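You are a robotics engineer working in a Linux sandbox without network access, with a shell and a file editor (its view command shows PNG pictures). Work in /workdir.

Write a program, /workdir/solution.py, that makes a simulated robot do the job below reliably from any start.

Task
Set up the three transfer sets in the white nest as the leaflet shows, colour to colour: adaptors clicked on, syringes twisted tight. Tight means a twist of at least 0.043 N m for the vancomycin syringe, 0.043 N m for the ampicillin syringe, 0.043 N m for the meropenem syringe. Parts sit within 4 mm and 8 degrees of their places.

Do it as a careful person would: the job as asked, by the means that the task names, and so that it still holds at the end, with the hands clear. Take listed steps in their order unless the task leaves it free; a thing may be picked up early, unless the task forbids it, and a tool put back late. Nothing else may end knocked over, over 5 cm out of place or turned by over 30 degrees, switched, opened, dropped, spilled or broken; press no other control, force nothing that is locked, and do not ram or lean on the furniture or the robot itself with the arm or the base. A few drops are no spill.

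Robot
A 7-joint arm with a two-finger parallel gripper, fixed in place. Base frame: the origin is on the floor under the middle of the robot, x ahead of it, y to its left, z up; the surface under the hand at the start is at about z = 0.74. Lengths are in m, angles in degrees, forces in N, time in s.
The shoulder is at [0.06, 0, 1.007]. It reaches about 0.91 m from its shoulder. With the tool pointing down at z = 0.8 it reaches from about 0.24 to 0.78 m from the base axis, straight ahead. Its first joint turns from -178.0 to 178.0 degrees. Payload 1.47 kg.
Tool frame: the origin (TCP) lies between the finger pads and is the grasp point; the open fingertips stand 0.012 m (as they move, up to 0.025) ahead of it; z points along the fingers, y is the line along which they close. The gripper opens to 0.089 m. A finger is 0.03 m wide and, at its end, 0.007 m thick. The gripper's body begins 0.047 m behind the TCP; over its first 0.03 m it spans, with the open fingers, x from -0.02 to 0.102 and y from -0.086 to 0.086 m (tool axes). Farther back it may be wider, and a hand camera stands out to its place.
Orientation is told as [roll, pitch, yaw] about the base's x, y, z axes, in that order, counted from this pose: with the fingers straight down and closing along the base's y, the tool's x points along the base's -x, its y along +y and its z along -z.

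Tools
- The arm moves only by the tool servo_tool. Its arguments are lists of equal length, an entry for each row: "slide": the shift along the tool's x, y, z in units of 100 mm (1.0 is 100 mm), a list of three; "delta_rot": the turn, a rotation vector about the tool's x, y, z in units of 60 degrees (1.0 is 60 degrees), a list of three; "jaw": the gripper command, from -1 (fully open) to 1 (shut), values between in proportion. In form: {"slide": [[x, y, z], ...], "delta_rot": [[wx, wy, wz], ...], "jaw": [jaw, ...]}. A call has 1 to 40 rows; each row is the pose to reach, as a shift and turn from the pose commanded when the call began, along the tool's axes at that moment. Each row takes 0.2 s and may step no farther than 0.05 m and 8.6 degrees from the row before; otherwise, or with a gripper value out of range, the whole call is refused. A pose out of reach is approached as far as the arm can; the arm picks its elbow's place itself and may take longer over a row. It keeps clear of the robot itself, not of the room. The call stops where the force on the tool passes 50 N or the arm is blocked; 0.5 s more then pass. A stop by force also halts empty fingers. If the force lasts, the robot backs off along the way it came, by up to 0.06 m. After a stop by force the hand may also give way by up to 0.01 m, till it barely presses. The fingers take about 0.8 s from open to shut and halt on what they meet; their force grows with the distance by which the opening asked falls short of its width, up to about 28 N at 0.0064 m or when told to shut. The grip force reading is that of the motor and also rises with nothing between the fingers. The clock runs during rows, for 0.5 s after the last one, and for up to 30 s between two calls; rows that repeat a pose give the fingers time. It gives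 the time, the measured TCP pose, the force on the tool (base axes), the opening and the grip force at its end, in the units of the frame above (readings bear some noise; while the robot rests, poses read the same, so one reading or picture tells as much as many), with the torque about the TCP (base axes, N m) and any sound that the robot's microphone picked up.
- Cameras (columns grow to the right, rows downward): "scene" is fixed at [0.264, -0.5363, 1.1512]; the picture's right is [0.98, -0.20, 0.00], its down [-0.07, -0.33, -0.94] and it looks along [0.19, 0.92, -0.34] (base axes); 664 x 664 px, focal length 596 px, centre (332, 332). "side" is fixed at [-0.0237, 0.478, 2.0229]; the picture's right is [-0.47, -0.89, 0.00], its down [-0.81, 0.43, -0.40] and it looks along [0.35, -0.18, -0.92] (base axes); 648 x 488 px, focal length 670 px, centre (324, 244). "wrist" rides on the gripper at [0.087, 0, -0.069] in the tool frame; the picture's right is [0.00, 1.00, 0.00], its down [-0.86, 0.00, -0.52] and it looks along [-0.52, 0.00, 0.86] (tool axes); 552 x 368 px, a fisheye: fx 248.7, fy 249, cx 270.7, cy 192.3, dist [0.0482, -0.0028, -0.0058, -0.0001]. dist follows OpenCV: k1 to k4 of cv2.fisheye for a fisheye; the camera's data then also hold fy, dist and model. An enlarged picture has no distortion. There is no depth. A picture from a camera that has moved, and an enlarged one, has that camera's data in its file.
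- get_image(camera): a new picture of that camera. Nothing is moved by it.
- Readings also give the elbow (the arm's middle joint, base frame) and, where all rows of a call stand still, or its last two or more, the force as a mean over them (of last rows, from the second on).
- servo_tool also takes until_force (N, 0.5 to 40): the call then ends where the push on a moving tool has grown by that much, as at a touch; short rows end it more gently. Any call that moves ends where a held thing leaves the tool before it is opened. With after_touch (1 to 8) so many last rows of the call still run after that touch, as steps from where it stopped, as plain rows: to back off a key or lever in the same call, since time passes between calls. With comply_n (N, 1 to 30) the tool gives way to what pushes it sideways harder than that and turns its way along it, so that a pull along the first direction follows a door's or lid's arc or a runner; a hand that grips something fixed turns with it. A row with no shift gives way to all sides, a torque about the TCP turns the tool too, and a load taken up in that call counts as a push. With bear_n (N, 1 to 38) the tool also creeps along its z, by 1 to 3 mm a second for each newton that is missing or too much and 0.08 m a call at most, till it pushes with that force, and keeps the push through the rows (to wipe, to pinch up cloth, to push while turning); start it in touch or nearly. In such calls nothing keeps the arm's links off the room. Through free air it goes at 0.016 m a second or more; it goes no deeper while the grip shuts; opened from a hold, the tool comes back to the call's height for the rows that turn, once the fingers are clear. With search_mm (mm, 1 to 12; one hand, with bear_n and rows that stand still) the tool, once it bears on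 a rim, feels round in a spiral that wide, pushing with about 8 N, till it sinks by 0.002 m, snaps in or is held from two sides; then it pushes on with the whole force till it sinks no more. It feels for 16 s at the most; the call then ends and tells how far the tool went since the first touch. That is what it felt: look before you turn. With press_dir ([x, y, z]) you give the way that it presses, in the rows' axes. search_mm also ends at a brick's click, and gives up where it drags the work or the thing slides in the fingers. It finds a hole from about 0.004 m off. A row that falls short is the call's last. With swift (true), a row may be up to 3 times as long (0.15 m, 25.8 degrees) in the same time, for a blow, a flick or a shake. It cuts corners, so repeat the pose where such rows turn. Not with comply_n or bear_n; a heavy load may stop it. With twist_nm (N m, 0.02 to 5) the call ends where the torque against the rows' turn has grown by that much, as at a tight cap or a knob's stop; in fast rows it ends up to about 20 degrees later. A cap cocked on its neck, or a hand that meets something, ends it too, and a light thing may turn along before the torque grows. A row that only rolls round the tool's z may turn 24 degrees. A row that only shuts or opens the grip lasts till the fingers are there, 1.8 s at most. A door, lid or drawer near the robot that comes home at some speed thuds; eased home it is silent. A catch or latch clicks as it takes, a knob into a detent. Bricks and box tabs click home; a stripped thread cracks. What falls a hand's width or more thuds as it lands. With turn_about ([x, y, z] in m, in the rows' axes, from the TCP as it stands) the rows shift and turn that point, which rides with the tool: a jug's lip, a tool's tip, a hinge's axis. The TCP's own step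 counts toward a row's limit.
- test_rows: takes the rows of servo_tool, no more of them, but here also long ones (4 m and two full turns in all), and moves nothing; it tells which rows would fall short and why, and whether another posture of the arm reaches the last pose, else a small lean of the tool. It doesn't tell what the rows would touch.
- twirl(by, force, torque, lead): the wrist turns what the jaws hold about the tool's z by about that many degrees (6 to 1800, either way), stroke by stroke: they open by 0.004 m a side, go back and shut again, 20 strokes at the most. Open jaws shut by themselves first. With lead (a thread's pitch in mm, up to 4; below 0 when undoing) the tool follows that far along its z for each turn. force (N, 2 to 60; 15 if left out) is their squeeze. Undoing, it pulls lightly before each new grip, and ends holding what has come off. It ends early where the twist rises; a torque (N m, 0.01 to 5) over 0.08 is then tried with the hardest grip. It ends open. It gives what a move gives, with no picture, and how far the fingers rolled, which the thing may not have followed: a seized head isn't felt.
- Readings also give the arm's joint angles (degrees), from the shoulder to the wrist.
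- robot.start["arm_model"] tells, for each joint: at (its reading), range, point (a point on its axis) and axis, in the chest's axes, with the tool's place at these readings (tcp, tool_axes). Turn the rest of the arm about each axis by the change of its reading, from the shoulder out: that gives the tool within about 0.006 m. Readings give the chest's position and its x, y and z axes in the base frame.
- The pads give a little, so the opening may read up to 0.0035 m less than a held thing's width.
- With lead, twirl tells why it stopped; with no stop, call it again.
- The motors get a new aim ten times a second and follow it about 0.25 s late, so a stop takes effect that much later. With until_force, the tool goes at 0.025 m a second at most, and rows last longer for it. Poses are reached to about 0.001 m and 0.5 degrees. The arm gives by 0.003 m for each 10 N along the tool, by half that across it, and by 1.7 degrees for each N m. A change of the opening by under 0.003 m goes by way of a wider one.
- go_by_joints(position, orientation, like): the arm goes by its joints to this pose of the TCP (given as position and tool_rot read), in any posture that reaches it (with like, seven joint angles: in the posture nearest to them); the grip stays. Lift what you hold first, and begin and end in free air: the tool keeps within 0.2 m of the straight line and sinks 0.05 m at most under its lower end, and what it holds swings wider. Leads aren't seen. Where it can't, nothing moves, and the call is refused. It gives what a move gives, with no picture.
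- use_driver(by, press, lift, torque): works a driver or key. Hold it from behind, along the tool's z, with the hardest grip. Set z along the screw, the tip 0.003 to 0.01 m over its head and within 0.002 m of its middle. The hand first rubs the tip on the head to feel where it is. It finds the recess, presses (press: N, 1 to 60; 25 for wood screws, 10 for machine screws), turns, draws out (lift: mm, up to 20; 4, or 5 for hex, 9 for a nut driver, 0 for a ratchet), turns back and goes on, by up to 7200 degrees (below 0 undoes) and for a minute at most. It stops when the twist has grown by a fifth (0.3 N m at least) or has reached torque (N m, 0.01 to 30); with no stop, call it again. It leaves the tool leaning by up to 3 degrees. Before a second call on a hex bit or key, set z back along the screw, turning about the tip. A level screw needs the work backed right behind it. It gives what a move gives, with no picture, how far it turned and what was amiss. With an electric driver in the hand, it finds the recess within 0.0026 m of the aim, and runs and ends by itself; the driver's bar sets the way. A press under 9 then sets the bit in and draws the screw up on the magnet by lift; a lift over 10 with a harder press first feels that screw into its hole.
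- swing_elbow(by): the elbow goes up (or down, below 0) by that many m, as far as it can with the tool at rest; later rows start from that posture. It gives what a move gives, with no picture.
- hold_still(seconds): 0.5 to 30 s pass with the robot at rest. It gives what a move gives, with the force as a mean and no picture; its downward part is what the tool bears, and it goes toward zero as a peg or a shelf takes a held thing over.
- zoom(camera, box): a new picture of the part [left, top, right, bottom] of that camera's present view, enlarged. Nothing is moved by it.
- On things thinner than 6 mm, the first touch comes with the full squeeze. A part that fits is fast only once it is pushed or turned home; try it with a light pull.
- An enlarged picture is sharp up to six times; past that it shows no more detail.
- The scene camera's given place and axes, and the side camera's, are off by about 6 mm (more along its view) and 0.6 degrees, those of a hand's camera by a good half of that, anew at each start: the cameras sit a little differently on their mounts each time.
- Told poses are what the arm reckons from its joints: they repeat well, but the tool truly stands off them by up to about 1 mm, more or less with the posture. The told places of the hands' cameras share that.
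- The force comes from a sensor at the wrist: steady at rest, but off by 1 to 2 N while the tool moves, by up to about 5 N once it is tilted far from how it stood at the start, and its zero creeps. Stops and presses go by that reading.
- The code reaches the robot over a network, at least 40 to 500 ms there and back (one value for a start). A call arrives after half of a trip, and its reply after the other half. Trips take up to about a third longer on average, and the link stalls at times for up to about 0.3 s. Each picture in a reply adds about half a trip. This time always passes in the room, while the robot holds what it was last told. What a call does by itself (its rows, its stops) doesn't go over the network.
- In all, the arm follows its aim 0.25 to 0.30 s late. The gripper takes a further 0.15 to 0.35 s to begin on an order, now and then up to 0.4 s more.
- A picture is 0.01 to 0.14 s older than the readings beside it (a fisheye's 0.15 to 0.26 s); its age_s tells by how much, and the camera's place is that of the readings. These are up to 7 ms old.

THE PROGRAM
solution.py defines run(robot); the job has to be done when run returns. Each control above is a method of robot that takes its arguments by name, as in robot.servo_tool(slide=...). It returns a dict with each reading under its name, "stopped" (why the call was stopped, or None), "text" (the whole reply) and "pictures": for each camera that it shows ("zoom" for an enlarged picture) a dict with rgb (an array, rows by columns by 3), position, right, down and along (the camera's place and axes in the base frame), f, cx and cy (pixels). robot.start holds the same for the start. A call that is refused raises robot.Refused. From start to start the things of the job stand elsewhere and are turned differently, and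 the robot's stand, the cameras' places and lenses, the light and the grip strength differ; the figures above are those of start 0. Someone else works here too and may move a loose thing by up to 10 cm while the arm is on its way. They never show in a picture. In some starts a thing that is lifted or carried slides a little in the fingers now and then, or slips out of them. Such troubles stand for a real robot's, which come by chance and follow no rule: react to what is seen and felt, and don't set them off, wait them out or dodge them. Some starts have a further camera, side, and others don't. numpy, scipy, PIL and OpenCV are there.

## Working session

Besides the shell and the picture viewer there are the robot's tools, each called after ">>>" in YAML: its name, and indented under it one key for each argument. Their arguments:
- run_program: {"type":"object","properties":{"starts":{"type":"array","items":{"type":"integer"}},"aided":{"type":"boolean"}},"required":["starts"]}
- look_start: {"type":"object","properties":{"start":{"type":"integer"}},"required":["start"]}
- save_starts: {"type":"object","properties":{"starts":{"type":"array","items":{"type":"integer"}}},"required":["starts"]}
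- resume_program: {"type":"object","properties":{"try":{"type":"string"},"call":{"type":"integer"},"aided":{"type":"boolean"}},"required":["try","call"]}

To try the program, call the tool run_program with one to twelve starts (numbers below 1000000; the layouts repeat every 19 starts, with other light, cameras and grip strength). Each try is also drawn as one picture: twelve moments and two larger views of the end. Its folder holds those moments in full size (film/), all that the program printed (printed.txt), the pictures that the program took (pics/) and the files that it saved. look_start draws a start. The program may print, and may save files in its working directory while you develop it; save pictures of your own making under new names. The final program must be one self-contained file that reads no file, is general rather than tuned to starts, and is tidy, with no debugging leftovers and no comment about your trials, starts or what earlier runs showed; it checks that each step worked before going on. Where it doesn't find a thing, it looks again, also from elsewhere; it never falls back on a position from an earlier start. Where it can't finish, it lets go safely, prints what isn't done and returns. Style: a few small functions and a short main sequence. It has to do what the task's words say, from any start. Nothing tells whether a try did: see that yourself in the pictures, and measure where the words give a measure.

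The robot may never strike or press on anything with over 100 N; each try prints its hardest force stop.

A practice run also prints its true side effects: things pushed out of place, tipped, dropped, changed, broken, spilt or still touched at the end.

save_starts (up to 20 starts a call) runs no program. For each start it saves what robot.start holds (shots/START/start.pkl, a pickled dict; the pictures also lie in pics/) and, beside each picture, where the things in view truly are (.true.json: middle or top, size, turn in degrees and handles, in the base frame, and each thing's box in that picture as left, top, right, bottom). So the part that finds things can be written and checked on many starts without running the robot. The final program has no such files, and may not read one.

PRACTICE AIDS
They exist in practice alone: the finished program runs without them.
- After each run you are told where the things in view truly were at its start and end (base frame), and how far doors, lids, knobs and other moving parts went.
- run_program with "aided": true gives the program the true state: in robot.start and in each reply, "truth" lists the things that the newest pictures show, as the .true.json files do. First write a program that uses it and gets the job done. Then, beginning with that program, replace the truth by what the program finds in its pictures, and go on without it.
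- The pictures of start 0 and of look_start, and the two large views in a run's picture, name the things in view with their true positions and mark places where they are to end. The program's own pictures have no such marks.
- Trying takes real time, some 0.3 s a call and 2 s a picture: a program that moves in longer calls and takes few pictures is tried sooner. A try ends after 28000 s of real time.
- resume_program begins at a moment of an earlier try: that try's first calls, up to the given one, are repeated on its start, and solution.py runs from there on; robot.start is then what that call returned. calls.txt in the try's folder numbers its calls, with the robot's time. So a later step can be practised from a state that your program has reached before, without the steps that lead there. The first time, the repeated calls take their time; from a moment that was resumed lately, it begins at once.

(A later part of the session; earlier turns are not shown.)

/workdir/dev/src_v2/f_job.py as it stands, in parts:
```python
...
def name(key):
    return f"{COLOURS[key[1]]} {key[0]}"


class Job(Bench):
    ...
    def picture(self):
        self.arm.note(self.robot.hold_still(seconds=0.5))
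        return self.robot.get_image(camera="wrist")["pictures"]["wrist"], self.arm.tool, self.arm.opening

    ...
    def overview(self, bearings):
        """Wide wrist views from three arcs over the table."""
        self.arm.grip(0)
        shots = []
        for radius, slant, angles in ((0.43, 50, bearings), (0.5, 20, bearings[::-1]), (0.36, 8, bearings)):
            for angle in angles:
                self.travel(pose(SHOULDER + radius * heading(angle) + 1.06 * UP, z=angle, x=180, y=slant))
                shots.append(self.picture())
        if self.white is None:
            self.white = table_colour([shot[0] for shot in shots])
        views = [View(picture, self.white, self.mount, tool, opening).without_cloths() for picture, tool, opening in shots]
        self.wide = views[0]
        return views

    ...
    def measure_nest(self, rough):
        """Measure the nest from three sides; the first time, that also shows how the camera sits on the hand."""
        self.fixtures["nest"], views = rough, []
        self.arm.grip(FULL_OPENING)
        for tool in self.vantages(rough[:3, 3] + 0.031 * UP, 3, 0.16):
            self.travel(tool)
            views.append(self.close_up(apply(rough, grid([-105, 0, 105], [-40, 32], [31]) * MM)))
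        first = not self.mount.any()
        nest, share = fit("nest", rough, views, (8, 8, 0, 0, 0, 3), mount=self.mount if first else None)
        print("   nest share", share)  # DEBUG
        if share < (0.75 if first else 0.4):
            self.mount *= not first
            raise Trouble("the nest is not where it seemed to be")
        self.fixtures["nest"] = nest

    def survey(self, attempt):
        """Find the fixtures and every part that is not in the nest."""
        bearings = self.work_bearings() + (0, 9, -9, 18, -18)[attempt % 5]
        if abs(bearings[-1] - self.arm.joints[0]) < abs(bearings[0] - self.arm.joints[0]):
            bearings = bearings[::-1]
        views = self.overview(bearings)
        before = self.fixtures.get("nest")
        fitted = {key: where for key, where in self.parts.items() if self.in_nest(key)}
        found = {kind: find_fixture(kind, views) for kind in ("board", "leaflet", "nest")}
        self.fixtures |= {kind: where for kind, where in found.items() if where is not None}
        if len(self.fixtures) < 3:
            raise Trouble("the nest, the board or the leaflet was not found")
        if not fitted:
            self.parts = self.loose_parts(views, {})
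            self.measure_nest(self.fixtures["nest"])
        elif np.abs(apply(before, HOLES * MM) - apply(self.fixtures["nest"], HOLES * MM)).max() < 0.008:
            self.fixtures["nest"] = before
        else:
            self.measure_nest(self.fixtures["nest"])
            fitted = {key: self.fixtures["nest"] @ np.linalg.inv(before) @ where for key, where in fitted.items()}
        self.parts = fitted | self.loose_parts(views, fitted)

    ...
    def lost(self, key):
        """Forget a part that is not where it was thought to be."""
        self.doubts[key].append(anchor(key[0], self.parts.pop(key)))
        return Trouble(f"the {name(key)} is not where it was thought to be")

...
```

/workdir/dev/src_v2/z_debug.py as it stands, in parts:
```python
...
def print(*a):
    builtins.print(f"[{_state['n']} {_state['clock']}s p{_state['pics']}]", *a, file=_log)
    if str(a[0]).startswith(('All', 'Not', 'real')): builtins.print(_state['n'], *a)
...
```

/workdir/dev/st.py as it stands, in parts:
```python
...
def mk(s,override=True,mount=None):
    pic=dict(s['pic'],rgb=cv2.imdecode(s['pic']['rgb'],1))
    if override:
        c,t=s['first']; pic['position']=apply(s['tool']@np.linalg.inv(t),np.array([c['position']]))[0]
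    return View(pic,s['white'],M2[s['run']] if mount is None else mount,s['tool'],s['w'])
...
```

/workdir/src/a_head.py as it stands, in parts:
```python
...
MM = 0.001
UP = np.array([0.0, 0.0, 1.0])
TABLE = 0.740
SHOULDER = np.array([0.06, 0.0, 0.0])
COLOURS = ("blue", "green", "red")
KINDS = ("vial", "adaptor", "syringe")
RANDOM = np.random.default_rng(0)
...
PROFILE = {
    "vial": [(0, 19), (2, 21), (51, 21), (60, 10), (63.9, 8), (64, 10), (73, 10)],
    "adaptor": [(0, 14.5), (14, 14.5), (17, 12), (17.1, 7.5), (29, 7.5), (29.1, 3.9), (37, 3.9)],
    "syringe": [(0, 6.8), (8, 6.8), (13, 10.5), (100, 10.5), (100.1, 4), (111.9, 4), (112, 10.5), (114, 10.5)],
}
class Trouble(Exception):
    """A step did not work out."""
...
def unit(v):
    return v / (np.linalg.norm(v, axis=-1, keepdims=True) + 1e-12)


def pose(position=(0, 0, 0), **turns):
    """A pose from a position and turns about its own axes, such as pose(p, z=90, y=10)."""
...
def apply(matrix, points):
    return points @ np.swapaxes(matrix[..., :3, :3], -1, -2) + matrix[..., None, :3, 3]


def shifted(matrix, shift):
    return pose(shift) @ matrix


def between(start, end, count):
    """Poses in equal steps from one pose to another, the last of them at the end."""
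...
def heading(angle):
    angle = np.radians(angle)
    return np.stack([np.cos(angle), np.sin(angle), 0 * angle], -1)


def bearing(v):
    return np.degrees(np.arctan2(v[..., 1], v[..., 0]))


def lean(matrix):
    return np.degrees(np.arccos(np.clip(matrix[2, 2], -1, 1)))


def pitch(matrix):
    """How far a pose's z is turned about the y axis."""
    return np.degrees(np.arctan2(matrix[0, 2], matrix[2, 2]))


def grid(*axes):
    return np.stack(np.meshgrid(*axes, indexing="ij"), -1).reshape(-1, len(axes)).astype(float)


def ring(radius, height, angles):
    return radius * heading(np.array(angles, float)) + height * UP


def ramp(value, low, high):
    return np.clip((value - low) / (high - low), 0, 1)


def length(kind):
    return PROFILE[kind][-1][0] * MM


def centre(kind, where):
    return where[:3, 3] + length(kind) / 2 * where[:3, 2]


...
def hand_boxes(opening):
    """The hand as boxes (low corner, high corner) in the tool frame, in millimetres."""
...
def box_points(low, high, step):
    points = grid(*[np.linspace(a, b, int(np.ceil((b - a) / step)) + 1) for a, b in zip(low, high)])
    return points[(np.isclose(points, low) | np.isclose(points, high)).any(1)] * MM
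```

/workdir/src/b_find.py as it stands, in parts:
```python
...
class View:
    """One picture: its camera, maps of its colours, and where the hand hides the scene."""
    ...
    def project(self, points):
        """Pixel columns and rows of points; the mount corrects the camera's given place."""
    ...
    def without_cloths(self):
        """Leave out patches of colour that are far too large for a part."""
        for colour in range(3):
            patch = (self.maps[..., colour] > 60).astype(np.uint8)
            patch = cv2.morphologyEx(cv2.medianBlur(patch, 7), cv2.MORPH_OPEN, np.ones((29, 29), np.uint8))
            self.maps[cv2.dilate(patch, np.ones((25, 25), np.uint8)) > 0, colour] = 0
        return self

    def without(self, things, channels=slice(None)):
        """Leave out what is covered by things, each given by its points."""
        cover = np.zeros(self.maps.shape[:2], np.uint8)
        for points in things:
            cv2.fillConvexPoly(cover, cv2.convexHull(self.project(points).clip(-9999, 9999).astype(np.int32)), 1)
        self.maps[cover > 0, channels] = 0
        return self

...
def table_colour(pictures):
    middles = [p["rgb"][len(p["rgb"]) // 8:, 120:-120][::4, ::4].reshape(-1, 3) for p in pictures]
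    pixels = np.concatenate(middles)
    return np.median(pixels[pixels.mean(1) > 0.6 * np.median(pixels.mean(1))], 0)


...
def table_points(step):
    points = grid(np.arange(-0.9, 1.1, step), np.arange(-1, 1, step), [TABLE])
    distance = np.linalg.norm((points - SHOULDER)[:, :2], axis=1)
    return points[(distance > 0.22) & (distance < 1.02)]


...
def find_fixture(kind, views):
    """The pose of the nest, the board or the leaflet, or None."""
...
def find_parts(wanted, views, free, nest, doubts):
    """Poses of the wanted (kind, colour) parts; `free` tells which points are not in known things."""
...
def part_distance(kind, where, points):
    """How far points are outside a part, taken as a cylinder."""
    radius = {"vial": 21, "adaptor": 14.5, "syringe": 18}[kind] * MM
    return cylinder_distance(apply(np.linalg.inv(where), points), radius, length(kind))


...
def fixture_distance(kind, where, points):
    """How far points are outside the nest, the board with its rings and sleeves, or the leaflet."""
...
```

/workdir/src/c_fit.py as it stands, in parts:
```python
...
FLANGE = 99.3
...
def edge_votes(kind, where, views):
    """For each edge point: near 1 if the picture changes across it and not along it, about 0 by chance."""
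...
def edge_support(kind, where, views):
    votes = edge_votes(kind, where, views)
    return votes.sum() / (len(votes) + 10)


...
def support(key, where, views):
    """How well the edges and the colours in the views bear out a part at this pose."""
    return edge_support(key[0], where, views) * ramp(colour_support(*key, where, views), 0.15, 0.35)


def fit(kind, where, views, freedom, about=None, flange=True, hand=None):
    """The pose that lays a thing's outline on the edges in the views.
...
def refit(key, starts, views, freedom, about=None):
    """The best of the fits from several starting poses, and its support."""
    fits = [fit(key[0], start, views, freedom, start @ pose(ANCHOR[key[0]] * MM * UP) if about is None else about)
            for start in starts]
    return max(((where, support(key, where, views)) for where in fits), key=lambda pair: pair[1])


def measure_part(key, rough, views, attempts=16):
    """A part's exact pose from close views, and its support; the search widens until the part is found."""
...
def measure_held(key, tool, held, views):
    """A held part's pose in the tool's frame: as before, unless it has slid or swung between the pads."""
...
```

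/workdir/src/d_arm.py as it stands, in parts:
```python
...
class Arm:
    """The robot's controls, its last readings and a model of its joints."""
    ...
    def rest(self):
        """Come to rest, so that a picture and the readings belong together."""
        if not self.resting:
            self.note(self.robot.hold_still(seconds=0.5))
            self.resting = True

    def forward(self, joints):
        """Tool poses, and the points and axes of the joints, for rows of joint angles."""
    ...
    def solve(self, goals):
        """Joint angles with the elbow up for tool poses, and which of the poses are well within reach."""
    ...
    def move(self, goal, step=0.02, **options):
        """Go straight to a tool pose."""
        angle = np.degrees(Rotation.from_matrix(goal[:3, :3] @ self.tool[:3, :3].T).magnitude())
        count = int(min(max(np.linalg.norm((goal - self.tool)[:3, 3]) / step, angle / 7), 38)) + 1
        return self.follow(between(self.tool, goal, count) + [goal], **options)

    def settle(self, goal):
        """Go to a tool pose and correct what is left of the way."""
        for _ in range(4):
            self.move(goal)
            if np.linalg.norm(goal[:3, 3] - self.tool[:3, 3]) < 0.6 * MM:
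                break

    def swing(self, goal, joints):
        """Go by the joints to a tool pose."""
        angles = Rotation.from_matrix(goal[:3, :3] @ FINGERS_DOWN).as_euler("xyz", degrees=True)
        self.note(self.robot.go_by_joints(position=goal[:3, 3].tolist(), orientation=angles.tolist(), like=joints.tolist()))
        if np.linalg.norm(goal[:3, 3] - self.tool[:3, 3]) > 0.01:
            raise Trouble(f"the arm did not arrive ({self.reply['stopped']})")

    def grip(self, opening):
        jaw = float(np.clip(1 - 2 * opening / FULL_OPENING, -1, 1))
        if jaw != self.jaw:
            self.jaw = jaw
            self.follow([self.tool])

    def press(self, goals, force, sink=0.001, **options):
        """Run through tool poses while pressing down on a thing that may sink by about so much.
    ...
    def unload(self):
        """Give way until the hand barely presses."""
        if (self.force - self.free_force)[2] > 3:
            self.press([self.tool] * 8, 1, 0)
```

View /tmp/m.png

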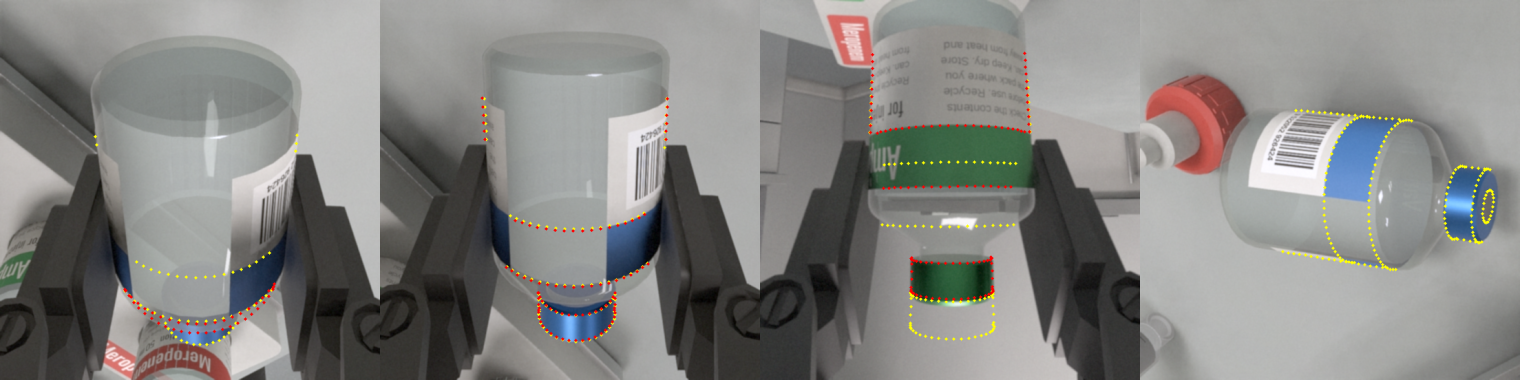

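```bash
cd /workdir; sed -i 's|return votes.sum() / (len(votes) + 10)|return votes.sum() / (max(len(votes), 90 * len(views)) + 10)|' src/c_fit.py; cat > src/e_plan.py <<'E'


# ---------------------------------------------------------------- what stands where, and what the hand can reach

ROLLS = np.arange(0, 360, 15)
HOVER = pose((0, 0, -0.07))
SPARE = 0.014
DETOUR = 10
Grasp = collections.namedtuple("Grasp", "cost tool held width")

# Ways to hold a part: (height of the held point, its depth beyond the TCP, width, slants of the hand, cost).
# A syringe held above FLANGE_ZONE has the pads along the sides of its flange.
GRIPS = {
    "vial": [(44, 12, 42, range(0, 106, 15), 0), (44, 18, 42, (45, 60, 120), 0.5)],
    "adaptor": [(24, 18.5, 15, [0], 0), (25, 21, 15, (10, 20, 30), 0.2), (9, 19, 29, [0], 0.4), (10, 20, 29, (10, 20), 0.4),
                (8, 17, 29, range(60, 121, 15), 0)],
    "syringe": [(87, 10, 21, (0, 10, 20, 30), 0), (55, 10, 21, (45, 60), 0.3), (64, 10, 21, [60], 0.3),
                (55, 17, 21, [90], 0.3), (55, 21, 21, (70, 110), 0.3), (28, 21, 21, (70, 90, 110), 0.5)],
}
FLANGE_ZONE = 70
BELOW = {"adaptor": "vial", "syringe": "adaptor"}

# Heights of a part's foot over the table (mm): on the rim of its seat, loosely in it, and home.
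ON_RIM = {"vial": 31, "adaptor": 84, "syringe": 111}
LOOSE = {"vial": 11, "adaptor": 79.5, "syringe": 106}
SEATED = {"vial": 11, "adaptor": 74, "syringe": 103}


def hand_points(opening):
    boxes = hand_boxes(opening)
    return np.concatenate([box_points(*box, 10 if i < 4 else 17 if i < 13 else 35) for i, box in enumerate(boxes)])


def part_points(kind):
    height, radius = np.array(PROFILE[kind]).T
    rings = [ring(np.interp(h, height, radius), h, range(0, 360, 45)) for h in np.linspace(0, height[-1], 11)]
    return np.concatenate(rings + [grid([-18, 18], [-10.5, 10.5], [FLANGE])] * (kind == "syringe")) * MM


def anchor(kind, where):
    return where[:3, 3] + ANCHOR[kind] * MM * where[:3, 2]


def hold(height, depth, slant):
    """The tool's pose in the frame of the part that it holds."""
    return pose(height * MM * UP, x=180, y=slant) @ pose(-depth * MM * UP)


def spun(where, angles):
    return np.array([where @ pose(z=angle) for angle in angles])


def centred(held):
    """A part's pose in the tool's frame once the closing fingers have centred and squared it."""
    square = pose(held[:3, 3] * [1, 0, 1], y=pitch(held))
    return square @ pose(z=bearing(square[:3, :3].T @ held[:3, 0]))


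def levelled(where):
    """The same place of a round part, with its y level."""
    return pose(where[:3, 3], z=bearing(where[:3, 2]), y=lean(where))


def free_arc(costs, start):
    """How far the hand can turn on from one of a ring of poses, up to half a turn."""
    ahead = np.isfinite(np.roll(costs, -start))[:13]
    return 15 * (np.cumprod(ahead).sum() - 1)


class Bench:
    """The known things on the table, and the choice of hand poses among them."""

    def __init__(self, arm):
        self.arm, self.fixtures, self.parts = arm, {}, {}
        self.ground = [arm.tool[:3, 3]]

    def hole(self, colour):
        return apply(self.fixtures["nest"], HOLES[[colour]] * MM * [1, 1, 0])[0]

    def home(self, key, heights=SEATED):
        """A part's pose in the finished set."""
        return pose(self.hole(key[1]) + heights[key[0]] * MM * UP, z=bearing(self.fixtures["nest"][:3, 0]))

    def seat(self, key):
        """A part's pose when it is set loosely into the hole, or on the part below it as that stands now."""
        where, below = self.home(key, LOOSE), (BELOW.get(key[0]), key[1])
        if below in self.parts:
            where[:2, 3] = (self.parts[below] @ pose(length(below[0]) * UP))[:2, 3]
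        return where

    def in_nest(self, key):
        return np.linalg.norm(self.parts[key][:2, 3] - self.hole(key[1])[:2]) < 0.009 and lean(self.parts[key]) < 45

    def stack(self, colour):
        return [key for key in self.parts if key[1] == colour and self.in_nest(key)]

    def is_home(self, key):
        above = (self.parts[key] - self.home(key))[2, 3]
        return self.in_nest(key) and -0.003 < above < (0.0055 if key[0] == "syringe" else 0.003) and lean(self.parts[key]) < 12

    def askew(self, key):
        """How far a part's middle is beside its place."""
        return np.linalg.norm((centre(key[0], self.parts[key]) - self.hole(key[1]))[:2])

    def move_nest(self, nest):
        """Note a new pose of the nest; the parts in it go along."""
        for key in [key for key in self.parts if self.in_nest(key)]:
            self.parts[key] = nest @ np.linalg.inv(self.fixtures["nest"]) @ self.parts[key]
        self.fixtures["nest"] = nest

    def clearance(self, points, ignore=()):
        """How far points are from the table, the robot's column and the known things."""
        gaps = [points[..., 2] - TABLE, np.maximum(np.hypot(points[..., 0], points[..., 1]) - 0.14, points[..., 2] - 1.05)]
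        gaps += [fixture_distance(kind, where, points) - (0.008 if kind == "leaflet" else 0)
                 for kind, where in self.fixtures.items()]
        gaps += [part_distance(key[0], where, points) - 0.003 for key, where in self.parts.items() if key not in ignore]
        return np.minimum.reduce(gaps)

    def room(self, tools, joints, points, ignore=()):
        """For each tool pose, the least clearance of these hand points and of the forearm."""
        links = self.arm.forward(joints)[1]
        forearm = np.linspace(links[:, 3], links[:, 5], 5, axis=1)
        hand = [self.clearance(apply(tools[i:i + 100], points), ignore).min(1) for i in range(0, len(tools), 100)]
        return np.minimum(np.concatenate(hand), self.clearance(forearm, ignore).min(1) - 0.065)

    def cost(self, tools, opening, ignore=(), ways_in=()):
        """How awkward each tool pose is, coming through the poses in `ways_in`; infinite where it can't be done."""
        total = np.zeros(len(tools))
        for poses in [tools, *ways_in]:
            left = np.flatnonzero(np.isfinite(total))
            if not len(left):
                break
            joints, fine = self.arm.solve(poses[left])
            total[left[~fine]] = np.inf
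            if fine.any():
                left, joints = left[fine], joints[fine]
                room = self.room(poses[left], joints, hand_points(opening), ignore)
                total[left] += np.where(room > 0.001, ramp(room, 0.012, 0) + 0.001 * np.abs(joints[:, 6])
                                        + 0.3 * ramp(joints[:, 3], 45, 30) + 0.3 * (1 + poses[left, 2, 2]), np.inf)
        return total

    def grasps(self, key, nudge=(0, 0)):
        """The ways to take a part, cheapest first, with the best roll of the hand for each grip."""
        kind, where, found = key[0], self.parts[key], []
        ignore = self.stack(key[1]) if self.in_nest(key) else [key]
        for height, depth, width, slants, extra in GRIPS[kind]:
            aligned = kind == "syringe" and height > FLANGE_ZONE
            places = spun(where, (0, 180)) if aligned else spun(levelled(where), ROLLS + nudge[0])
            slants = sorted({sign * slant + nudge[1] for slant in slants for sign in (1, -1)})
            tools = places @ np.array([hold(height, depth, slant) for slant in slants])[:, None]
            costs = np.full(tools.shape[:2], np.inf)
            down = tools[..., 2, 2] < -0.4
            costs[down] = self.cost(tools[down], width * MM + SPARE, ignore, [tools[down] @ HOVER])
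            for row, options, slant in zip(costs, tools, slants):
                if np.isfinite(row.min()):
                    tool = options[row.argmin()]
                    found.append(Grasp(row.min() + extra + abs(slant) / 50, tool, centred(np.linalg.inv(tool) @ where), width * MM))
        return sorted(found, key=lambda grasp: grasp.cost)

    def placing(self, key, held, width):
        """The cost and the best pose for seating a part that is held so, and how far it can be turned there."""
        places = spun(self.seat(key), -ROLLS)
        tools = shifted(places, (SEATED[key[0]] - LOOSE[key[0]]) * MM * UP) @ np.linalg.inv(held)
        costs = self.cost(tools, width + SPARE, [key, *self.stack(key[1])], [shifted(tools, 0.05 * UP), tools @ HOVER])
        arcs = np.array([free_arc(costs, i) for i in range(len(ROLLS))]) * (key[0] == "syringe" and lean(held) > 145)
        best = (costs - arcs / 180).argmin()
        return costs[best], places[best], arcs[best]

    def choose_grasp(self, key, nudges=1):
        """The best way to take a part and its cost, which is DETOUR higher if the part can't be seated so."""
        best = None, np.inf
        for nudge in [(0, 0), *RANDOM.uniform(-7, 7, (nudges - 1, 2))]:
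            for grasp in self.grasps(key, nudge)[:8]:
                total = grasp.cost + min(self.placing(key, grasp.held, grasp.width)[0], DETOUR + 9 * ramp(lean(grasp.held), 120, 60))
                best = min(best, (grasp, total), key=lambda pair: pair[1])
            if best[0] is not None:
                break
        return best

    def seat_blocked(self, key):
        """Whether a part can't be seated even if it is held in the best way."""
        height, depth, width = GRIPS[key[0]][0][:3]
        return all(self.placing(key, np.linalg.inv(hold(height, depth, slant)), width * MM)[0] == np.inf for slant in (0, 15, 30))

    def free_spots(self):
        """Points well apart on the known part of the table, the roomiest and handiest first."""
        hull = cv2.convexHull(np.array(self.ground, np.float32)[:, :2].copy())
        spots = np.array([p for p in table_points(0.015) if cv2.pointPolygonTest(hull, p[:2], True) > -0.01])
        gaps = np.minimum.reduce([fixture_distance(k, w, spots) for k, w in self.fixtures.items()]
                                 + [part_distance(k[0], w, spots + 0.02 * UP) for k, w in self.parts.items()])
        merit = 4 * np.minimum(gaps, 0.1) - np.abs(np.linalg.norm((spots - SHOULDER)[:, :2], axis=1) - 0.52)
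        chosen = []
        for spot in spots[gaps > 0.025][np.argsort(-merit[gaps > 0.025])]:
            if all(np.linalg.norm(spot - other) > 0.04 for other in chosen):
                chosen.append(spot)
        return chosen[:14]

    def parking(self, key, held, width, avoid):
        """A free pose for a held part, away from the points in `avoid`, from which it is easy to take again."""
        body, options = part_points(key[0]), []
        for slant in (180, 90):
            tilt = np.sign(pitch(held)) * slant - pitch(held)
            turned = np.array([pose(z=roll, x=180, y=tilt) @ held for roll in ROLLS])
            turned[:, :3, 3] -= apply(turned, np.array([length(key[0]) / 2 * UP]))[:, 0]
            turned[:, 2, 3] -= apply(turned[0], body)[:, 2].min()
            for spot in self.free_spots():
                places = shifted(turned, spot)
                tools = shifted(places, 0.003 * UP) @ np.linalg.inv(held)
                costs = self.cost(tools, width + SPARE, [key], [tools @ HOVER]) + (places[:, :2, 2] * unit(spot[:2])).sum(1)
                costs[self.clearance(apply(places, body) + 0.005 * UP, [key]).min(1) < 0.004] = np.inf
                costs += sum(5 * ramp(np.linalg.norm((spot - point)[:2]), 0.15, 0.05) for point in avoid)
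                options += [(costs[i] + 3 * (slant == 90), places[i]) for i in np.argsort(costs)[:1 + 2 * (slant == 90)]]
        best = np.inf, None
        for cost, where in sorted(options, key=lambda option: option[0])[:24]:
            if cost < best[0] and np.isfinite(cost):
                self.parts[key] = where
                best = min(best, (cost + min(self.choose_grasp(key)[1], 30), where), key=lambda pair: pair[0])
                del self.parts[key]
        return best[1]

    def vantages(self, point, count, distance, ignore=()):
        """Hand poses that see a point from directions as different as can be."""
        outward = bearing(point - SHOULDER)
        tools = np.array([pose(point, z=outward, y=-slant) @ pose(z=roll, x=180) @ pose(-distance * UP)
                          for slant in (0, 20, 40, 55) for roll in ROLLS[::2]])
        costs = self.cost(tools, 0.06, ways_in=[shifted(tools, -0.01 * UP)]) / 2 + np.repeat([0, 0.1, 0.3, 0.5], len(ROLLS) // 2)
        rays = unit(apply(tools, self.arm.lens)[:, 0] - point)
        hidden = self.clearance(point + rays[:, None] * np.arange(0.03, 0.16, 0.01)[:, None], ignore).min(1)
        costs += 1.5 * ramp(hidden, 0.015, 0) + ramp(rays[:, 2], 0.87, 1)
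        chosen = []
        while len(chosen) < count and np.isfinite(costs.min()):
            chosen.append(tools[costs.argmin()])
            costs = costs + 2 * ramp(rays @ rays[costs.argmin()], 0.7, 1)
        if not chosen:
            raise Trouble("there is no place to look from")
        return chosen

    def risk(self, path, points):
        """How closely a way through joint postures passes the known things; infinite if it touches them."""
        joints = np.concatenate([np.linspace(a, b, int(np.abs(b - a).max() / 4) + 12) for a, b in zip(path, path[1:])])
        tools = self.arm.forward(joints)[0]
        room = self.room(tools, joints, points)
        if room.min() < min(0.003, room[0], room[-1]) - 0.001:
            return np.inf
        steps = np.linalg.norm(np.diff(apply(tools, points[::40]), axis=0), axis=2).max(1)
        return ramp(room[1:], 0.03, 0) ** 2 @ steps + 0.006 * len(path)

    def travel(self, goal, load=None):
        """Swing to a hand pose by the clearest way, going by raised postures if need be."""
        arm = self.arm
        end = arm.solve(goal[None])[0][0]
        points = hand_points(arm.opening) if load is None else np.concatenate([hand_points(arm.opening), load])
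        for _ in range(4):
            vias = []
            for tool, joints in ((arm.tool, arm.joints), (goal, end)):
                raised, fine = arm.solve(np.array([shifted(tool, 0.05 * UP), shifted(tool, 0.11 * UP), tool @ HOVER]))
                folded = np.array([joints[0], -11, 0, 112, 0, 79, joints[6]])
                vias.append([[]] + [[q] for q in raised[fine]] + [[folded]] + [[q, folded] for q in raised[fine][:1]])
            best = np.inf, None
            for stops in sorted((out + back[::-1] for out in vias[0] for back in vias[1]), key=len):
                if 0.006 * (len(stops) + 2) < best[0]:
                    best = min(best, (self.risk([arm.joints, *stops, end], points), stops), key=lambda pair: pair[0])
            if np.isfinite(best[0]):
                for stop in best[1]:
                    arm.swing(arm.forward(stop[None])[0][0], stop)
                return arm.swing(goal, end)
            arm.move(shifted(arm.tool, 0.04 * UP))
        raise Trouble("there is no clear way for the arm")
E
cat > src/f_look.py <<'E'


# ---------------------------------------------------------------- looking

PARTS = list(itertools.product(KINDS, range(3)))
SURE = 0.45


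def name(key):
    return f"{COLOURS[key[1]]} {key[0]}"


class Eyes(Bench):
    """Keeps the picture of the bench up to date with the cameras."""

    def __init__(self, robot):
        super().__init__(Arm(robot))
        self.robot, self.white, self.wide, self.mount = robot, None, None, np.zeros(6)
        self.doubts = collections.defaultdict(list)

    def view(self, picture, tool, opening):
        return View(picture | {"position": apply(tool, self.arm.lens)[0]}, self.white, self.mount, tool, opening)

    def close_up(self, points, margin=18):
        """An enlarged wrist view that takes in these points, and so many pixels round them."""
        arm, size = self.arm, self.wide.rgb.shape[1::-1]
        arm.rest()
        at = self.wide.project(apply(self.wide.tool @ np.linalg.inv(arm.tool), points))
        box = np.concatenate([np.clip(at.min(0) - margin, 0, np.subtract(size, 40)), np.clip(at.max(0) + margin, 40, size)])
        return self.view(self.robot.zoom(camera="wrist", box=box.astype(int).tolist())["pictures"]["zoom"], arm.tool, arm.opening)

    def view_of(self, key, where, margin=18):
        return self.close_up(apply(where, part_points(key[0])), margin)

    def view_of_nest(self, load=()):
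        """A view of the nest, leaving out what the parts in it and the points of `load` hide."""
        nest = self.fixtures["nest"]
        covers = [apply(where, part_points(key[0]) * [1.1, 1.1, 1]) for key, where in self.parts.items() if self.in_nest(key)]
        return self.close_up(apply(nest, grid([-112, 0, 112], [-39, 39], [31]) * MM), 10).without(covers + list(load))

    def look_round(self, point, count, distance, look, ignore=()):
        """What `look` gives from each of several sides of a point."""
        self.arm.grip(0.06)
        seen = []
        for tool in self.vantages(point, count, distance, ignore):
            self.travel(tool)
            seen.append(look())
        return seen

    def work_bearings(self, attempt):
        """Directions from the shoulder that span the work, as the fixed camera shows it; wider at later attempts."""
        picture = self.robot.get_image(camera="scene")["pictures"]["scene"]
        views = [View(picture, table_colour([picture]), np.zeros(6))]
        found = [self.fixtures[kind] if kind in self.fixtures else find_fixture(kind, views) for kind in ("nest", "board")]
        if any(where is None for where in found) or attempt % 2 and len(self.fixtures) < 3:
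            return bearing(self.ground[0] - SHOULDER) + np.linspace(-60, 60, 6)
        nest, board = (bearing(where[:3, 3] - SHOULDER) for where in found)
        side, wider = np.sign(board - nest), (0, 7, 20, 35)[attempt % 4]
        return np.linspace(nest - (5 + wider) * side, board + (25 + wider) * side, 4 + wider // 15)

    def overview(self, bearings):
        """Wide wrist views from three arcs over the table."""
        arm, shots = self.arm, []
        arm.grip(0)
        if abs(bearings[-1] - arm.joints[0]) < abs(bearings[0] - arm.joints[0]):
            bearings = bearings[::-1]
        for radius, slant, angles in ((0.43, 50, bearings), (0.5, 20, bearings[::-1]), (0.36, 8, bearings)):
            for angle in angles:
                self.travel(pose(SHOULDER + radius * heading(angle) + 1.06 * UP, z=angle, x=180, y=slant))
                arm.rest()
                shots.append((self.robot.get_image(camera="wrist")["pictures"]["wrist"], arm.tool, arm.opening))
        if self.white is None:
            self.white = table_colour([shot[0] for shot in shots])
        self.wide = self.view(*shots[0])
        return [self.view(*shot).without_cloths() for shot in shots]

    def measure_nest(self, hand):
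        """Measure the nest from three sides; the first time, that also shows how the camera sits on the hand."""
        rough, first = self.fixtures["nest"], not self.mount.any()
        views = self.look_round(rough[:3, 3] + 0.031 * UP, 3, 0.16 if first else 0.24, self.view_of_nest)
        nest = fit("nest", rough, views, (8, 8, 0, 0, 0, 3), hand=hand * first)
        print("   nest support", round(edge_support("nest", nest, views), 2))  # DEBUG
        if edge_support("nest", nest, views) < (0.7 if first else SURE):
            self.mount *= not first
            raise Trouble("the nest is not where it seemed to be")
        self.move_nest(nest)

    def track_nest(self, views, least=0):
        """Follow the nest if it has been nudged by more than `least`."""
        before = self.fixtures["nest"]
        starts = [before @ pose(shift) for shift in [0 * UP, *(0.006 * heading(np.arange(45, 360, 90)))]]
        fits = [fit("nest", start, views, (3, 3, 0, 0, 0, 1.5)) for start in starts]
        nest = max(fits, key=lambda where: edge_votes("nest", where, views).sum())
        votes = edge_votes("nest", nest, views)
        print("   nest votes", round(votes.sum()), len(votes), ((nest - before)[:2, 3] / MM).round(1))  # DEBUG
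        if (0.3 - votes).sum() > 15:
            raise Trouble("the nest has moved")
        if (votes - 0.4).sum() > 15 and np.abs(apply(nest, HOLES * MM) - apply(before, HOLES * MM)).max() > least:
            self.move_nest(nest)

    def find_loose(self, views):
        """Find the parts that are not known to be in the nest."""
        self.parts = {key: where for key, where in self.parts.items() if self.is_home(key)}

        def free(points):
            gaps = [fixture_distance(kind, self.fixtures[kind], points) for kind in ("nest", "leaflet")]
            return np.minimum.reduce(gaps + [part_distance(key[0], w, points) for key, w in self.parts.items()]) > 0.006

        self.parts |= find_parts([key for key in PARTS if key not in self.parts], views, free, self.fixtures["nest"], self.doubts)

    def review(self, key):
        """Find out, from the top down, how much of a set is in the nest up to this part."""
        keys = [(kind, key[1]) for kind in KINDS[:KINDS.index(key[0]) + 1]]
        self.parts |= {key: self.home(key) for key in keys}
        points = np.concatenate([apply(self.parts[key], part_points(key[0])) for key in keys])
        views = self.look_round(anchor(key[0], self.parts[key]), 2, 0.11, lambda: self.close_up(points), self.stack(key[1]))
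        for key in keys[::-1]:
            self.parts[key], backing = measure_part(key, self.home(key), views, 3)
            print("   review", key, round(backing, 2))  # DEBUG
            if backing > SURE and self.in_nest(key):
                return {key: self.parts[key]}
            del self.parts[key]
        return {}

    def survey(self, attempt, troubled):
        """Find the fixtures and the parts; `troubled` is the part that was being worked on, if any."""
        views = self.overview(self.work_bearings(attempt))
        found = {kind: find_fixture(kind, views) for kind in ("board", "leaflet", "nest")}
        if "nest" in self.fixtures and found["nest"] is not None:
            self.move_nest(found["nest"])
        self.fixtures |= {kind: where for kind, where in found.items() if where is not None}
        if len(self.fixtures) < 3:
            raise Trouble("the nest, the board or the leaflet was not found")
        self.find_loose(views)
        self.measure_nest(views[::2])
        topmost = self.review(troubled) if troubled else {}
        self.find_loose(views)
        self.parts |= topmost
        if len(self.ground) == 1:
            self.ground += [where[:3, 3] for where in self.parts.values()]
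            self.ground += [p for where in self.fixtures.values() for p in apply(where, grid([-0.1, 0.1], [-0.04, 0.04], [0]))]

    def inspect(self, key):
        """Look at a part from two sides and measure it, and the nest too if the part is in there."""
        rough, nested = self.parts[key], self.in_nest(key)
        for margin in (18, 70):
            views, nest_views = zip(*self.look_round(
                anchor(key[0], rough), 2, 0.11, lambda: (self.view_of(key, rough, margin), nested and self.view_of_nest()),
                self.stack(key[1]) if nested else [key]))
            if nested:
                self.track_nest(nest_views)
            where, backing = measure_part(key, rough, views)
            print("   backing", key, round(backing, 2))  # DEBUG
            if backing > SURE:
                self.parts[key] = where
                return list(views)
        self.doubts[key].append(anchor(key[0], self.parts.pop(key)))
        raise Trouble(f"the {name(key)} is not where it was thought to be")
E
rm src/f_job.py; cat > src/g_job.py <<'E'


# ---------------------------------------------------------------- the job

TIGHT = 0.08


class Job(Eyes):
    """Taking and fitting."""

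    def __init__(self, robot):
        super().__init__(robot)
        self.key = self.held = self.width = self.origin = self.current = None
        self.done, self.tightened, self.steps = set(), collections.Counter(), 0

    def in_hand(self):
        return self.arm.tool @ self.held

    def holding(self):
        if self.arm.opening < 0.003:
            self.key = None
        return self.key is not None

    def take(self, key, grasp, views):
        """Take a part and lift it, after a last look from just above; tells whether it was still there."""
        arm, where = self.arm, self.parts[key]
        arm.grip(grasp.width + SPARE)
        self.travel(grasp.tool @ HOVER)
        last = self.view_of(key, where)
        now = refit(key, [where], views + [last], (2, 2, 2, 4, 4, 4 * (key[0] == "syringe")))[0]
        print("   hover", round(support(key, now, [last]), 2))  # DEBUG
        if support(key, now, [last]) < SURE:
            self.inspect(key)
            now = where
            if np.abs(centre(key[0], self.parts[key]) - centre(key[0], where)).max() > 0.002:
                return False
            arm.grip(grasp.width + SPARE)
            self.travel(grasp.tool @ HOVER)
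        self.parts[key] = self.origin = now
        self.close_on(key, now @ np.linalg.inv(where) @ grasp.tool, grasp.width)
        arm.move(shifted(arm.tool, 0.05 * UP))
        return True

    def close_on(self, key, tool, width):
        arm = self.arm
        arm.move(tool @ pose(-0.035 * UP))
        arm.move(tool, 0.005, until_force=5)
        if np.linalg.norm(arm.tool[:3, 3] - tool[:3, 3]) < 0.003:
            arm.free_force = arm.force
            arm.grip(0)
            if abs(arm.opening - width) < 0.004:
                self.key, self.width, self.held = key, width, centred(np.linalg.inv(arm.tool) @ self.parts.pop(key))
                return
            arm.grip(width + SPARE)
        print("   no hold", (arm.tool - tool)[:3, 3] / MM, arm.opening)  # DEBUG
        arm.move(arm.tool @ HOVER)
        raise Trouble(f"the fingers did not get hold of the {name(key)}")

    def let_go(self):
        """Open the fingers and draw the hand back along them."""
        arm = self.arm
        self.parts[self.key], self.key = self.in_hand(), None
        arm.grip(self.width + SPARE)
        arm.move(arm.tool @ HOVER)

    def check_hold(self):
        """See that the part is still in the fingers and how it sits there; tells whether it has swung."""
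        arm, key, before = self.arm, self.key, self.held
        if not self.holding():
            raise Trouble(f"the {name(key)} slipped out")
        self.held = measure_held(key, arm.tool, before, [self.view_of(key, self.in_hand(), 24)])
        return before[:3, 2] @ self.held[:3, 2] < np.cos(np.radians(4))

    def carry(self, plan, height):
        """Bring the held part to this height over the pose that `plan` gives, and plan anew if it swings."""
        for _ in range(3):
            where, *more = plan()
            self.travel(shifted(where, height * UP) @ np.linalg.inv(self.held), apply(self.held, part_points(self.key[0])))
            if not self.check_hold():
                break
        return where, *more

    def lower(self, where, free_height):
        """Bring the held part down toward a pose until it touches."""
        arm = self.arm
        arm.settle(shifted(where, free_height * UP) @ np.linalg.inv(self.held))
        arm.free_force = arm.force
        arm.move(shifted(arm.tool, -(free_height + 0.01) * UP), 0.003, until_force=3)

    def above(self, where):
        return (self.in_hand() - where)[2, 3]

    def park(self, avoid=()):
        """Put the held part down at a free place, or else back where it was."""
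        def plan():
            where = self.parking(self.key, self.held, self.width, avoid)
            return [self.origin if where is None else where]

        self.lower(*self.carry(plan, 0.06), 0.015)
        self.let_go()

    def insert(self):
        """Set the held part loosely into its seat; tells how far the hand can turn from there."""
        arm, key, kind = self.arm, self.key, self.key[0]
        rim = (ON_RIM[kind] - LOOSE[kind]) * MM

        def plan():
            cost, where, arc = self.placing(key, self.held, self.width)
            if not np.isfinite(cost) or abs(arm.opening - self.width) > 0.003:
                raise Trouble(f"the {name(key)} can't be seated as it is held")
            return where, arc

        for _ in range(2):
            where, arc = self.carry(plan, rim + 0.03)
            self.track_nest([self.view_of_nest([apply(self.in_hand(), part_points(kind) * [1.1, 1.1, 1])])], 0.0015)
            where[:3, 3] = self.seat(key)[:3, 3]
            self.lower(where, rim + 0.008)
            if abs(self.above(where)) > 0.0018 and self.check_hold():
                arm.move(shifted(arm.tool, 0.03 * UP))
                continue
            print("   touch gap", self.above(where))  # DEBUG
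            if self.above(where) > 0.0018:
                arm.press([arm.tool] * 3, 8, sink=0.05, search_mm=4)
                arm.unload()
                print("   search gap", self.above(where), (self.in_hand() - where)[:2, 3])  # DEBUG
            if self.above(where) < (0.0025 if kind != "vial" else 0.006) or kind == "syringe" and self.caught():
                return arc
            arm.move(shifted(arm.tool, 0.03 * UP))
        raise Trouble(f"the {name(key)} did not go into its place")

    def caught(self):
        """Whether the held syringe's thread has caught: a short lift then takes the adaptor along."""
        arm, below, down = self.arm, ("adaptor", self.key[1]), self.arm.tool
        arm.move(shifted(down, 0.008 * UP), 0.004)
        views = [self.view_of(below, self.parts[below], 24)]
        stays, follows = (refit(below, [shifted(self.parts[below], rise * UP)], views, (1, 1, 1, 1, 1, 0))[1] for rise in (0, 0.008))
        print("   caught", stays, follows)  # DEBUG
        if follows > stays:
            arm.move(down, 0.002, until_force=3)
        return follows > stays

    def click(self):
        """Press the held adaptor onto its vial."""
        arm, key = self.arm, self.key
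        heard = arm.press([arm.tool] * 12, 22, sink=0.006).get("heard")
        print("   click", heard, self.above(self.home(key)), arm.force - arm.free_force)  # DEBUG
        arm.unload()
        print("   unloaded", self.above(self.home(key)), arm.force - arm.free_force)  # DEBUG
        if not heard and self.above(self.home(key)) > 0.007:
            arm.move(shifted(arm.tool, 0.03 * UP))
            raise Trouble(f"the {name(key)} did not click")

    def flange_turn(self, where):
        """How far a syringe has to turn clockwise for its flange to lie along the nest, as in the leaflet."""
        return (bearing(where[:3, 0]) - bearing(self.fixtures["nest"][:3, 0]) + 4) % 180 - 4

    def stroke(self, arc, force):
        """Set the held syringe straight and turn it clockwise while pressing it down; tells the twist at the end."""
        arm, before, left = self.arm, self.arm.moment[2], self.flange_turn(self.in_hand())
        angle = min(arc + 4, left + 180 * (left < 4)) * (arc > 0)
        straight = pose(self.hole(self.key[1]), z=bearing(self.in_hand()[:3, 0])) @ pose((self.in_hand()[2, 3] - TABLE) * UP)
        turning = spun(straight, -np.linspace(0, angle, int(angle / 8) + 2)) @ np.linalg.inv(self.held)
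        arm.press(between(arm.tool, turning[0], 5) + list(turning), force)
        twist = arm.moment[2] - before - np.cross((self.in_hand() - arm.tool)[:3, 3], arm.force - arm.free_force)[2]
        print("   stroke", round(angle), force, "twist", round(twist, 3), arm.force - arm.free_force, arm.reply["stopped"], (self.in_hand() - straight)[:3, 3] / MM)  # DEBUG
        arm.unload()
        return twist

    def twist_grasp(self, key):
        """The hold on a seated syringe that gives the longest stroke: (tool pose, width, angle)."""
        places, best = spun(self.home(key) @ pose(z=self.flange_turn(self.parts[key])), -ROLLS), (-np.inf, None)
        for slant in (0, 10, 20, 30):
            tools = places @ hold(87, 10, slant)
            costs = self.cost(tools, 0.05, self.stack(key[1]), [tools @ HOVER])
            for i in range(0, len(ROLLS), 6):
                arc, tool = free_arc(costs, i), self.parts[key] @ pose(z=-ROLLS[i]) @ hold(87, 10, slant)
                value = min(arc, 90) + arc / 8 - slant - 10 * (i % 12 > 0) if arc > 0 else -np.inf
                best = max(best, (value, (tool, 0.036 if i % 12 else 0.021, arc)), key=lambda pair: pair[0])
        return best[1]

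    def tighten(self, key):
        """Twist a seated syringe, stroke by stroke, until it is tight and its flange lies along the nest."""
        twists = []
        for _ in range(20):
            grasp = self.twist_grasp(key)
            if grasp is None:
                return self.make_room(key, self.hole(key[1]))
            tool, width, arc = grasp
            self.arm.grip(width + SPARE)
            self.travel(tool @ HOVER)
            self.close_on(key, tool, width)
            twists.append(self.stroke(arc, 16))
            self.let_go()
            if sum(twist for twist in twists if twist > 0.05) > TIGHT and self.flange_turn(self.parts[key]) < 4:
                self.tightened[key] += 1
                return
        raise Trouble(f"the {name(key)} does not get tight")

    def make_room(self, key, point):
        """Move the loose part nearest to a point that the hand can't get at."""
        gaps = {other: np.linalg.norm(where[:2, 3] - point[:2]) for other, where in self.parts.items()
                if other != key and not self.is_home(other)}
        for other in sorted(gaps, key=gaps.get):
            if gaps[other] < 0.2 and self.grasps(other):
                views = self.inspect(other)
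                grasp = self.choose_grasp(other, 12)[0]
                if grasp and self.take(other, grasp, views):
                    self.park([point])
                return
        raise Trouble(f"the {name(key)} can't be reached")

    def bring(self, key, views):
        """Take a part and seat it, or prepare the way for that."""
        grasp, cost = self.choose_grasp(key, 12)
        print("   grasp", key, round(cost, 2), grasp and (round(180 - lean(grasp.held)), grasp.width))  # DEBUG
        if grasp is None:
            return self.make_room(key, centre(key[0], self.parts[key]))
        if cost > DETOUR and self.seat_blocked(key):
            return self.make_room(key, self.hole(key[1]))
        if not self.take(key, grasp, views):
            return
        if cost > DETOUR:
            return self.park()
        arc = self.insert()
        if key[0] == "adaptor":
            self.click()
        if key[0] == "syringe":
            self.stroke(arc, 6)
        self.let_go()

    def advance(self, key):
        """Look at a part and do the next thing that it needs."""
        views = self.inspect(key)
        if not self.is_home(key):
            self.tightened[key] = 0
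            self.bring(key, views)
        elif key[0] == "syringe" and self.tightened[key] < (3 if self.askew(key) > 0.0027 else 1):
            self.done -= {("syringe", colour) for colour in range(3)}
            self.tighten(key)
        else:
            self.done.add(key)

    def next_part(self):
        """The next part of the leaflet's present step: the one begun, else one for a far hole, else the easiest."""
        def rank(key):
            if self.is_home(key):
                return 2 if self.tightened[key] else 0, 0
            far = np.linalg.norm((self.hole(key[1]) - SHOULDER)[:2]) - 0.67
            cost = self.choose_grasp(key)[1]
            return 1, min(cost, 5) - 200 * max(far, 0) + 99 * np.isinf(cost)

        self.done = {key for key in self.done if key in self.parts and self.is_home(key)}
        self.done |= {(BELOW[kind], colour) for kind, colour in self.parts if kind in BELOW and self.is_home((kind, colour))}
        left = [key for key in PARTS if key not in self.done]
        seen = [key for key in left if key[0] == left[0][0] and key in self.parts]
        if not seen:
            self.current = left[0]
            raise Trouble(f"the {name(left[0])} was not found")
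        return self.current if self.current in seen and self.in_nest(self.current) else min(seen, key=rank)

    def work(self):
        while len(self.done) < len(PARTS) and self.steps < 80:
            self.current, self.steps = self.next_part(), self.steps + 1
            self.advance(self.current)

    def withdraw(self):
        """Put down whatever is still held, and take the hand away from the work."""
        arm = self.arm
        try:
            if self.holding():
                self.park()
            self.travel(pose(SHOULDER + 0.42 * heading(arm.joints[0]) + 1.07 * UP, z=arm.joints[0], x=180))
        except (Trouble, self.robot.Refused):
            if self.holding():
                arm.move(shifted(arm.tool, (TABLE - arm.tool[2, 3]) * UP), 0.01, until_force=3)
                self.let_go()


def run(robot):
    job = Job(robot)
    job.arm.move(shifted(job.arm.tool, max(1.07 - job.arm.tool[2, 3], 0) * UP))
    for attempt in range(ATTEMPTS):
        try:
            if job.holding():
                job.park()
            job.survey(attempt, job.current)
            job.work()
            break
        except (Trouble, robot.Refused) as trouble:
            print(f"Looking again: {trouble}.")
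    job.withdraw()
    left = [name(key) for key in PARTS if key not in job.done]
    print("Not done: " + ", ".join(left) if left else "All three sets are fitted and tight.")
E
sed -i 's/^TIGHT = 0.08/TIGHT = 0.08\nATTEMPTS = 7/' src/g_job.py; sh dev/build.sh
```

```text
Traceback (most recent call last):
  File "<string>", line 1, in <module>
    import solution
  File "/workdir/solution.py", line 1500, in <module>
    _wrap('confirm', lambda s, k: print('  CONFIRM', _err(k, s.parts[k])))
    ~~~~~^^^^^^^^^^^^^^^^^^^^^^^^^^^^^^^^^^^^^^^^^^^^^^^^^^^^^^^^^^^^^^^^^
  File "/workdir/solution.py", line 1490, in _wrap
    f = getattr(Job, name)
AttributeError: type object 'Job' has no attribute 'confirm'
```

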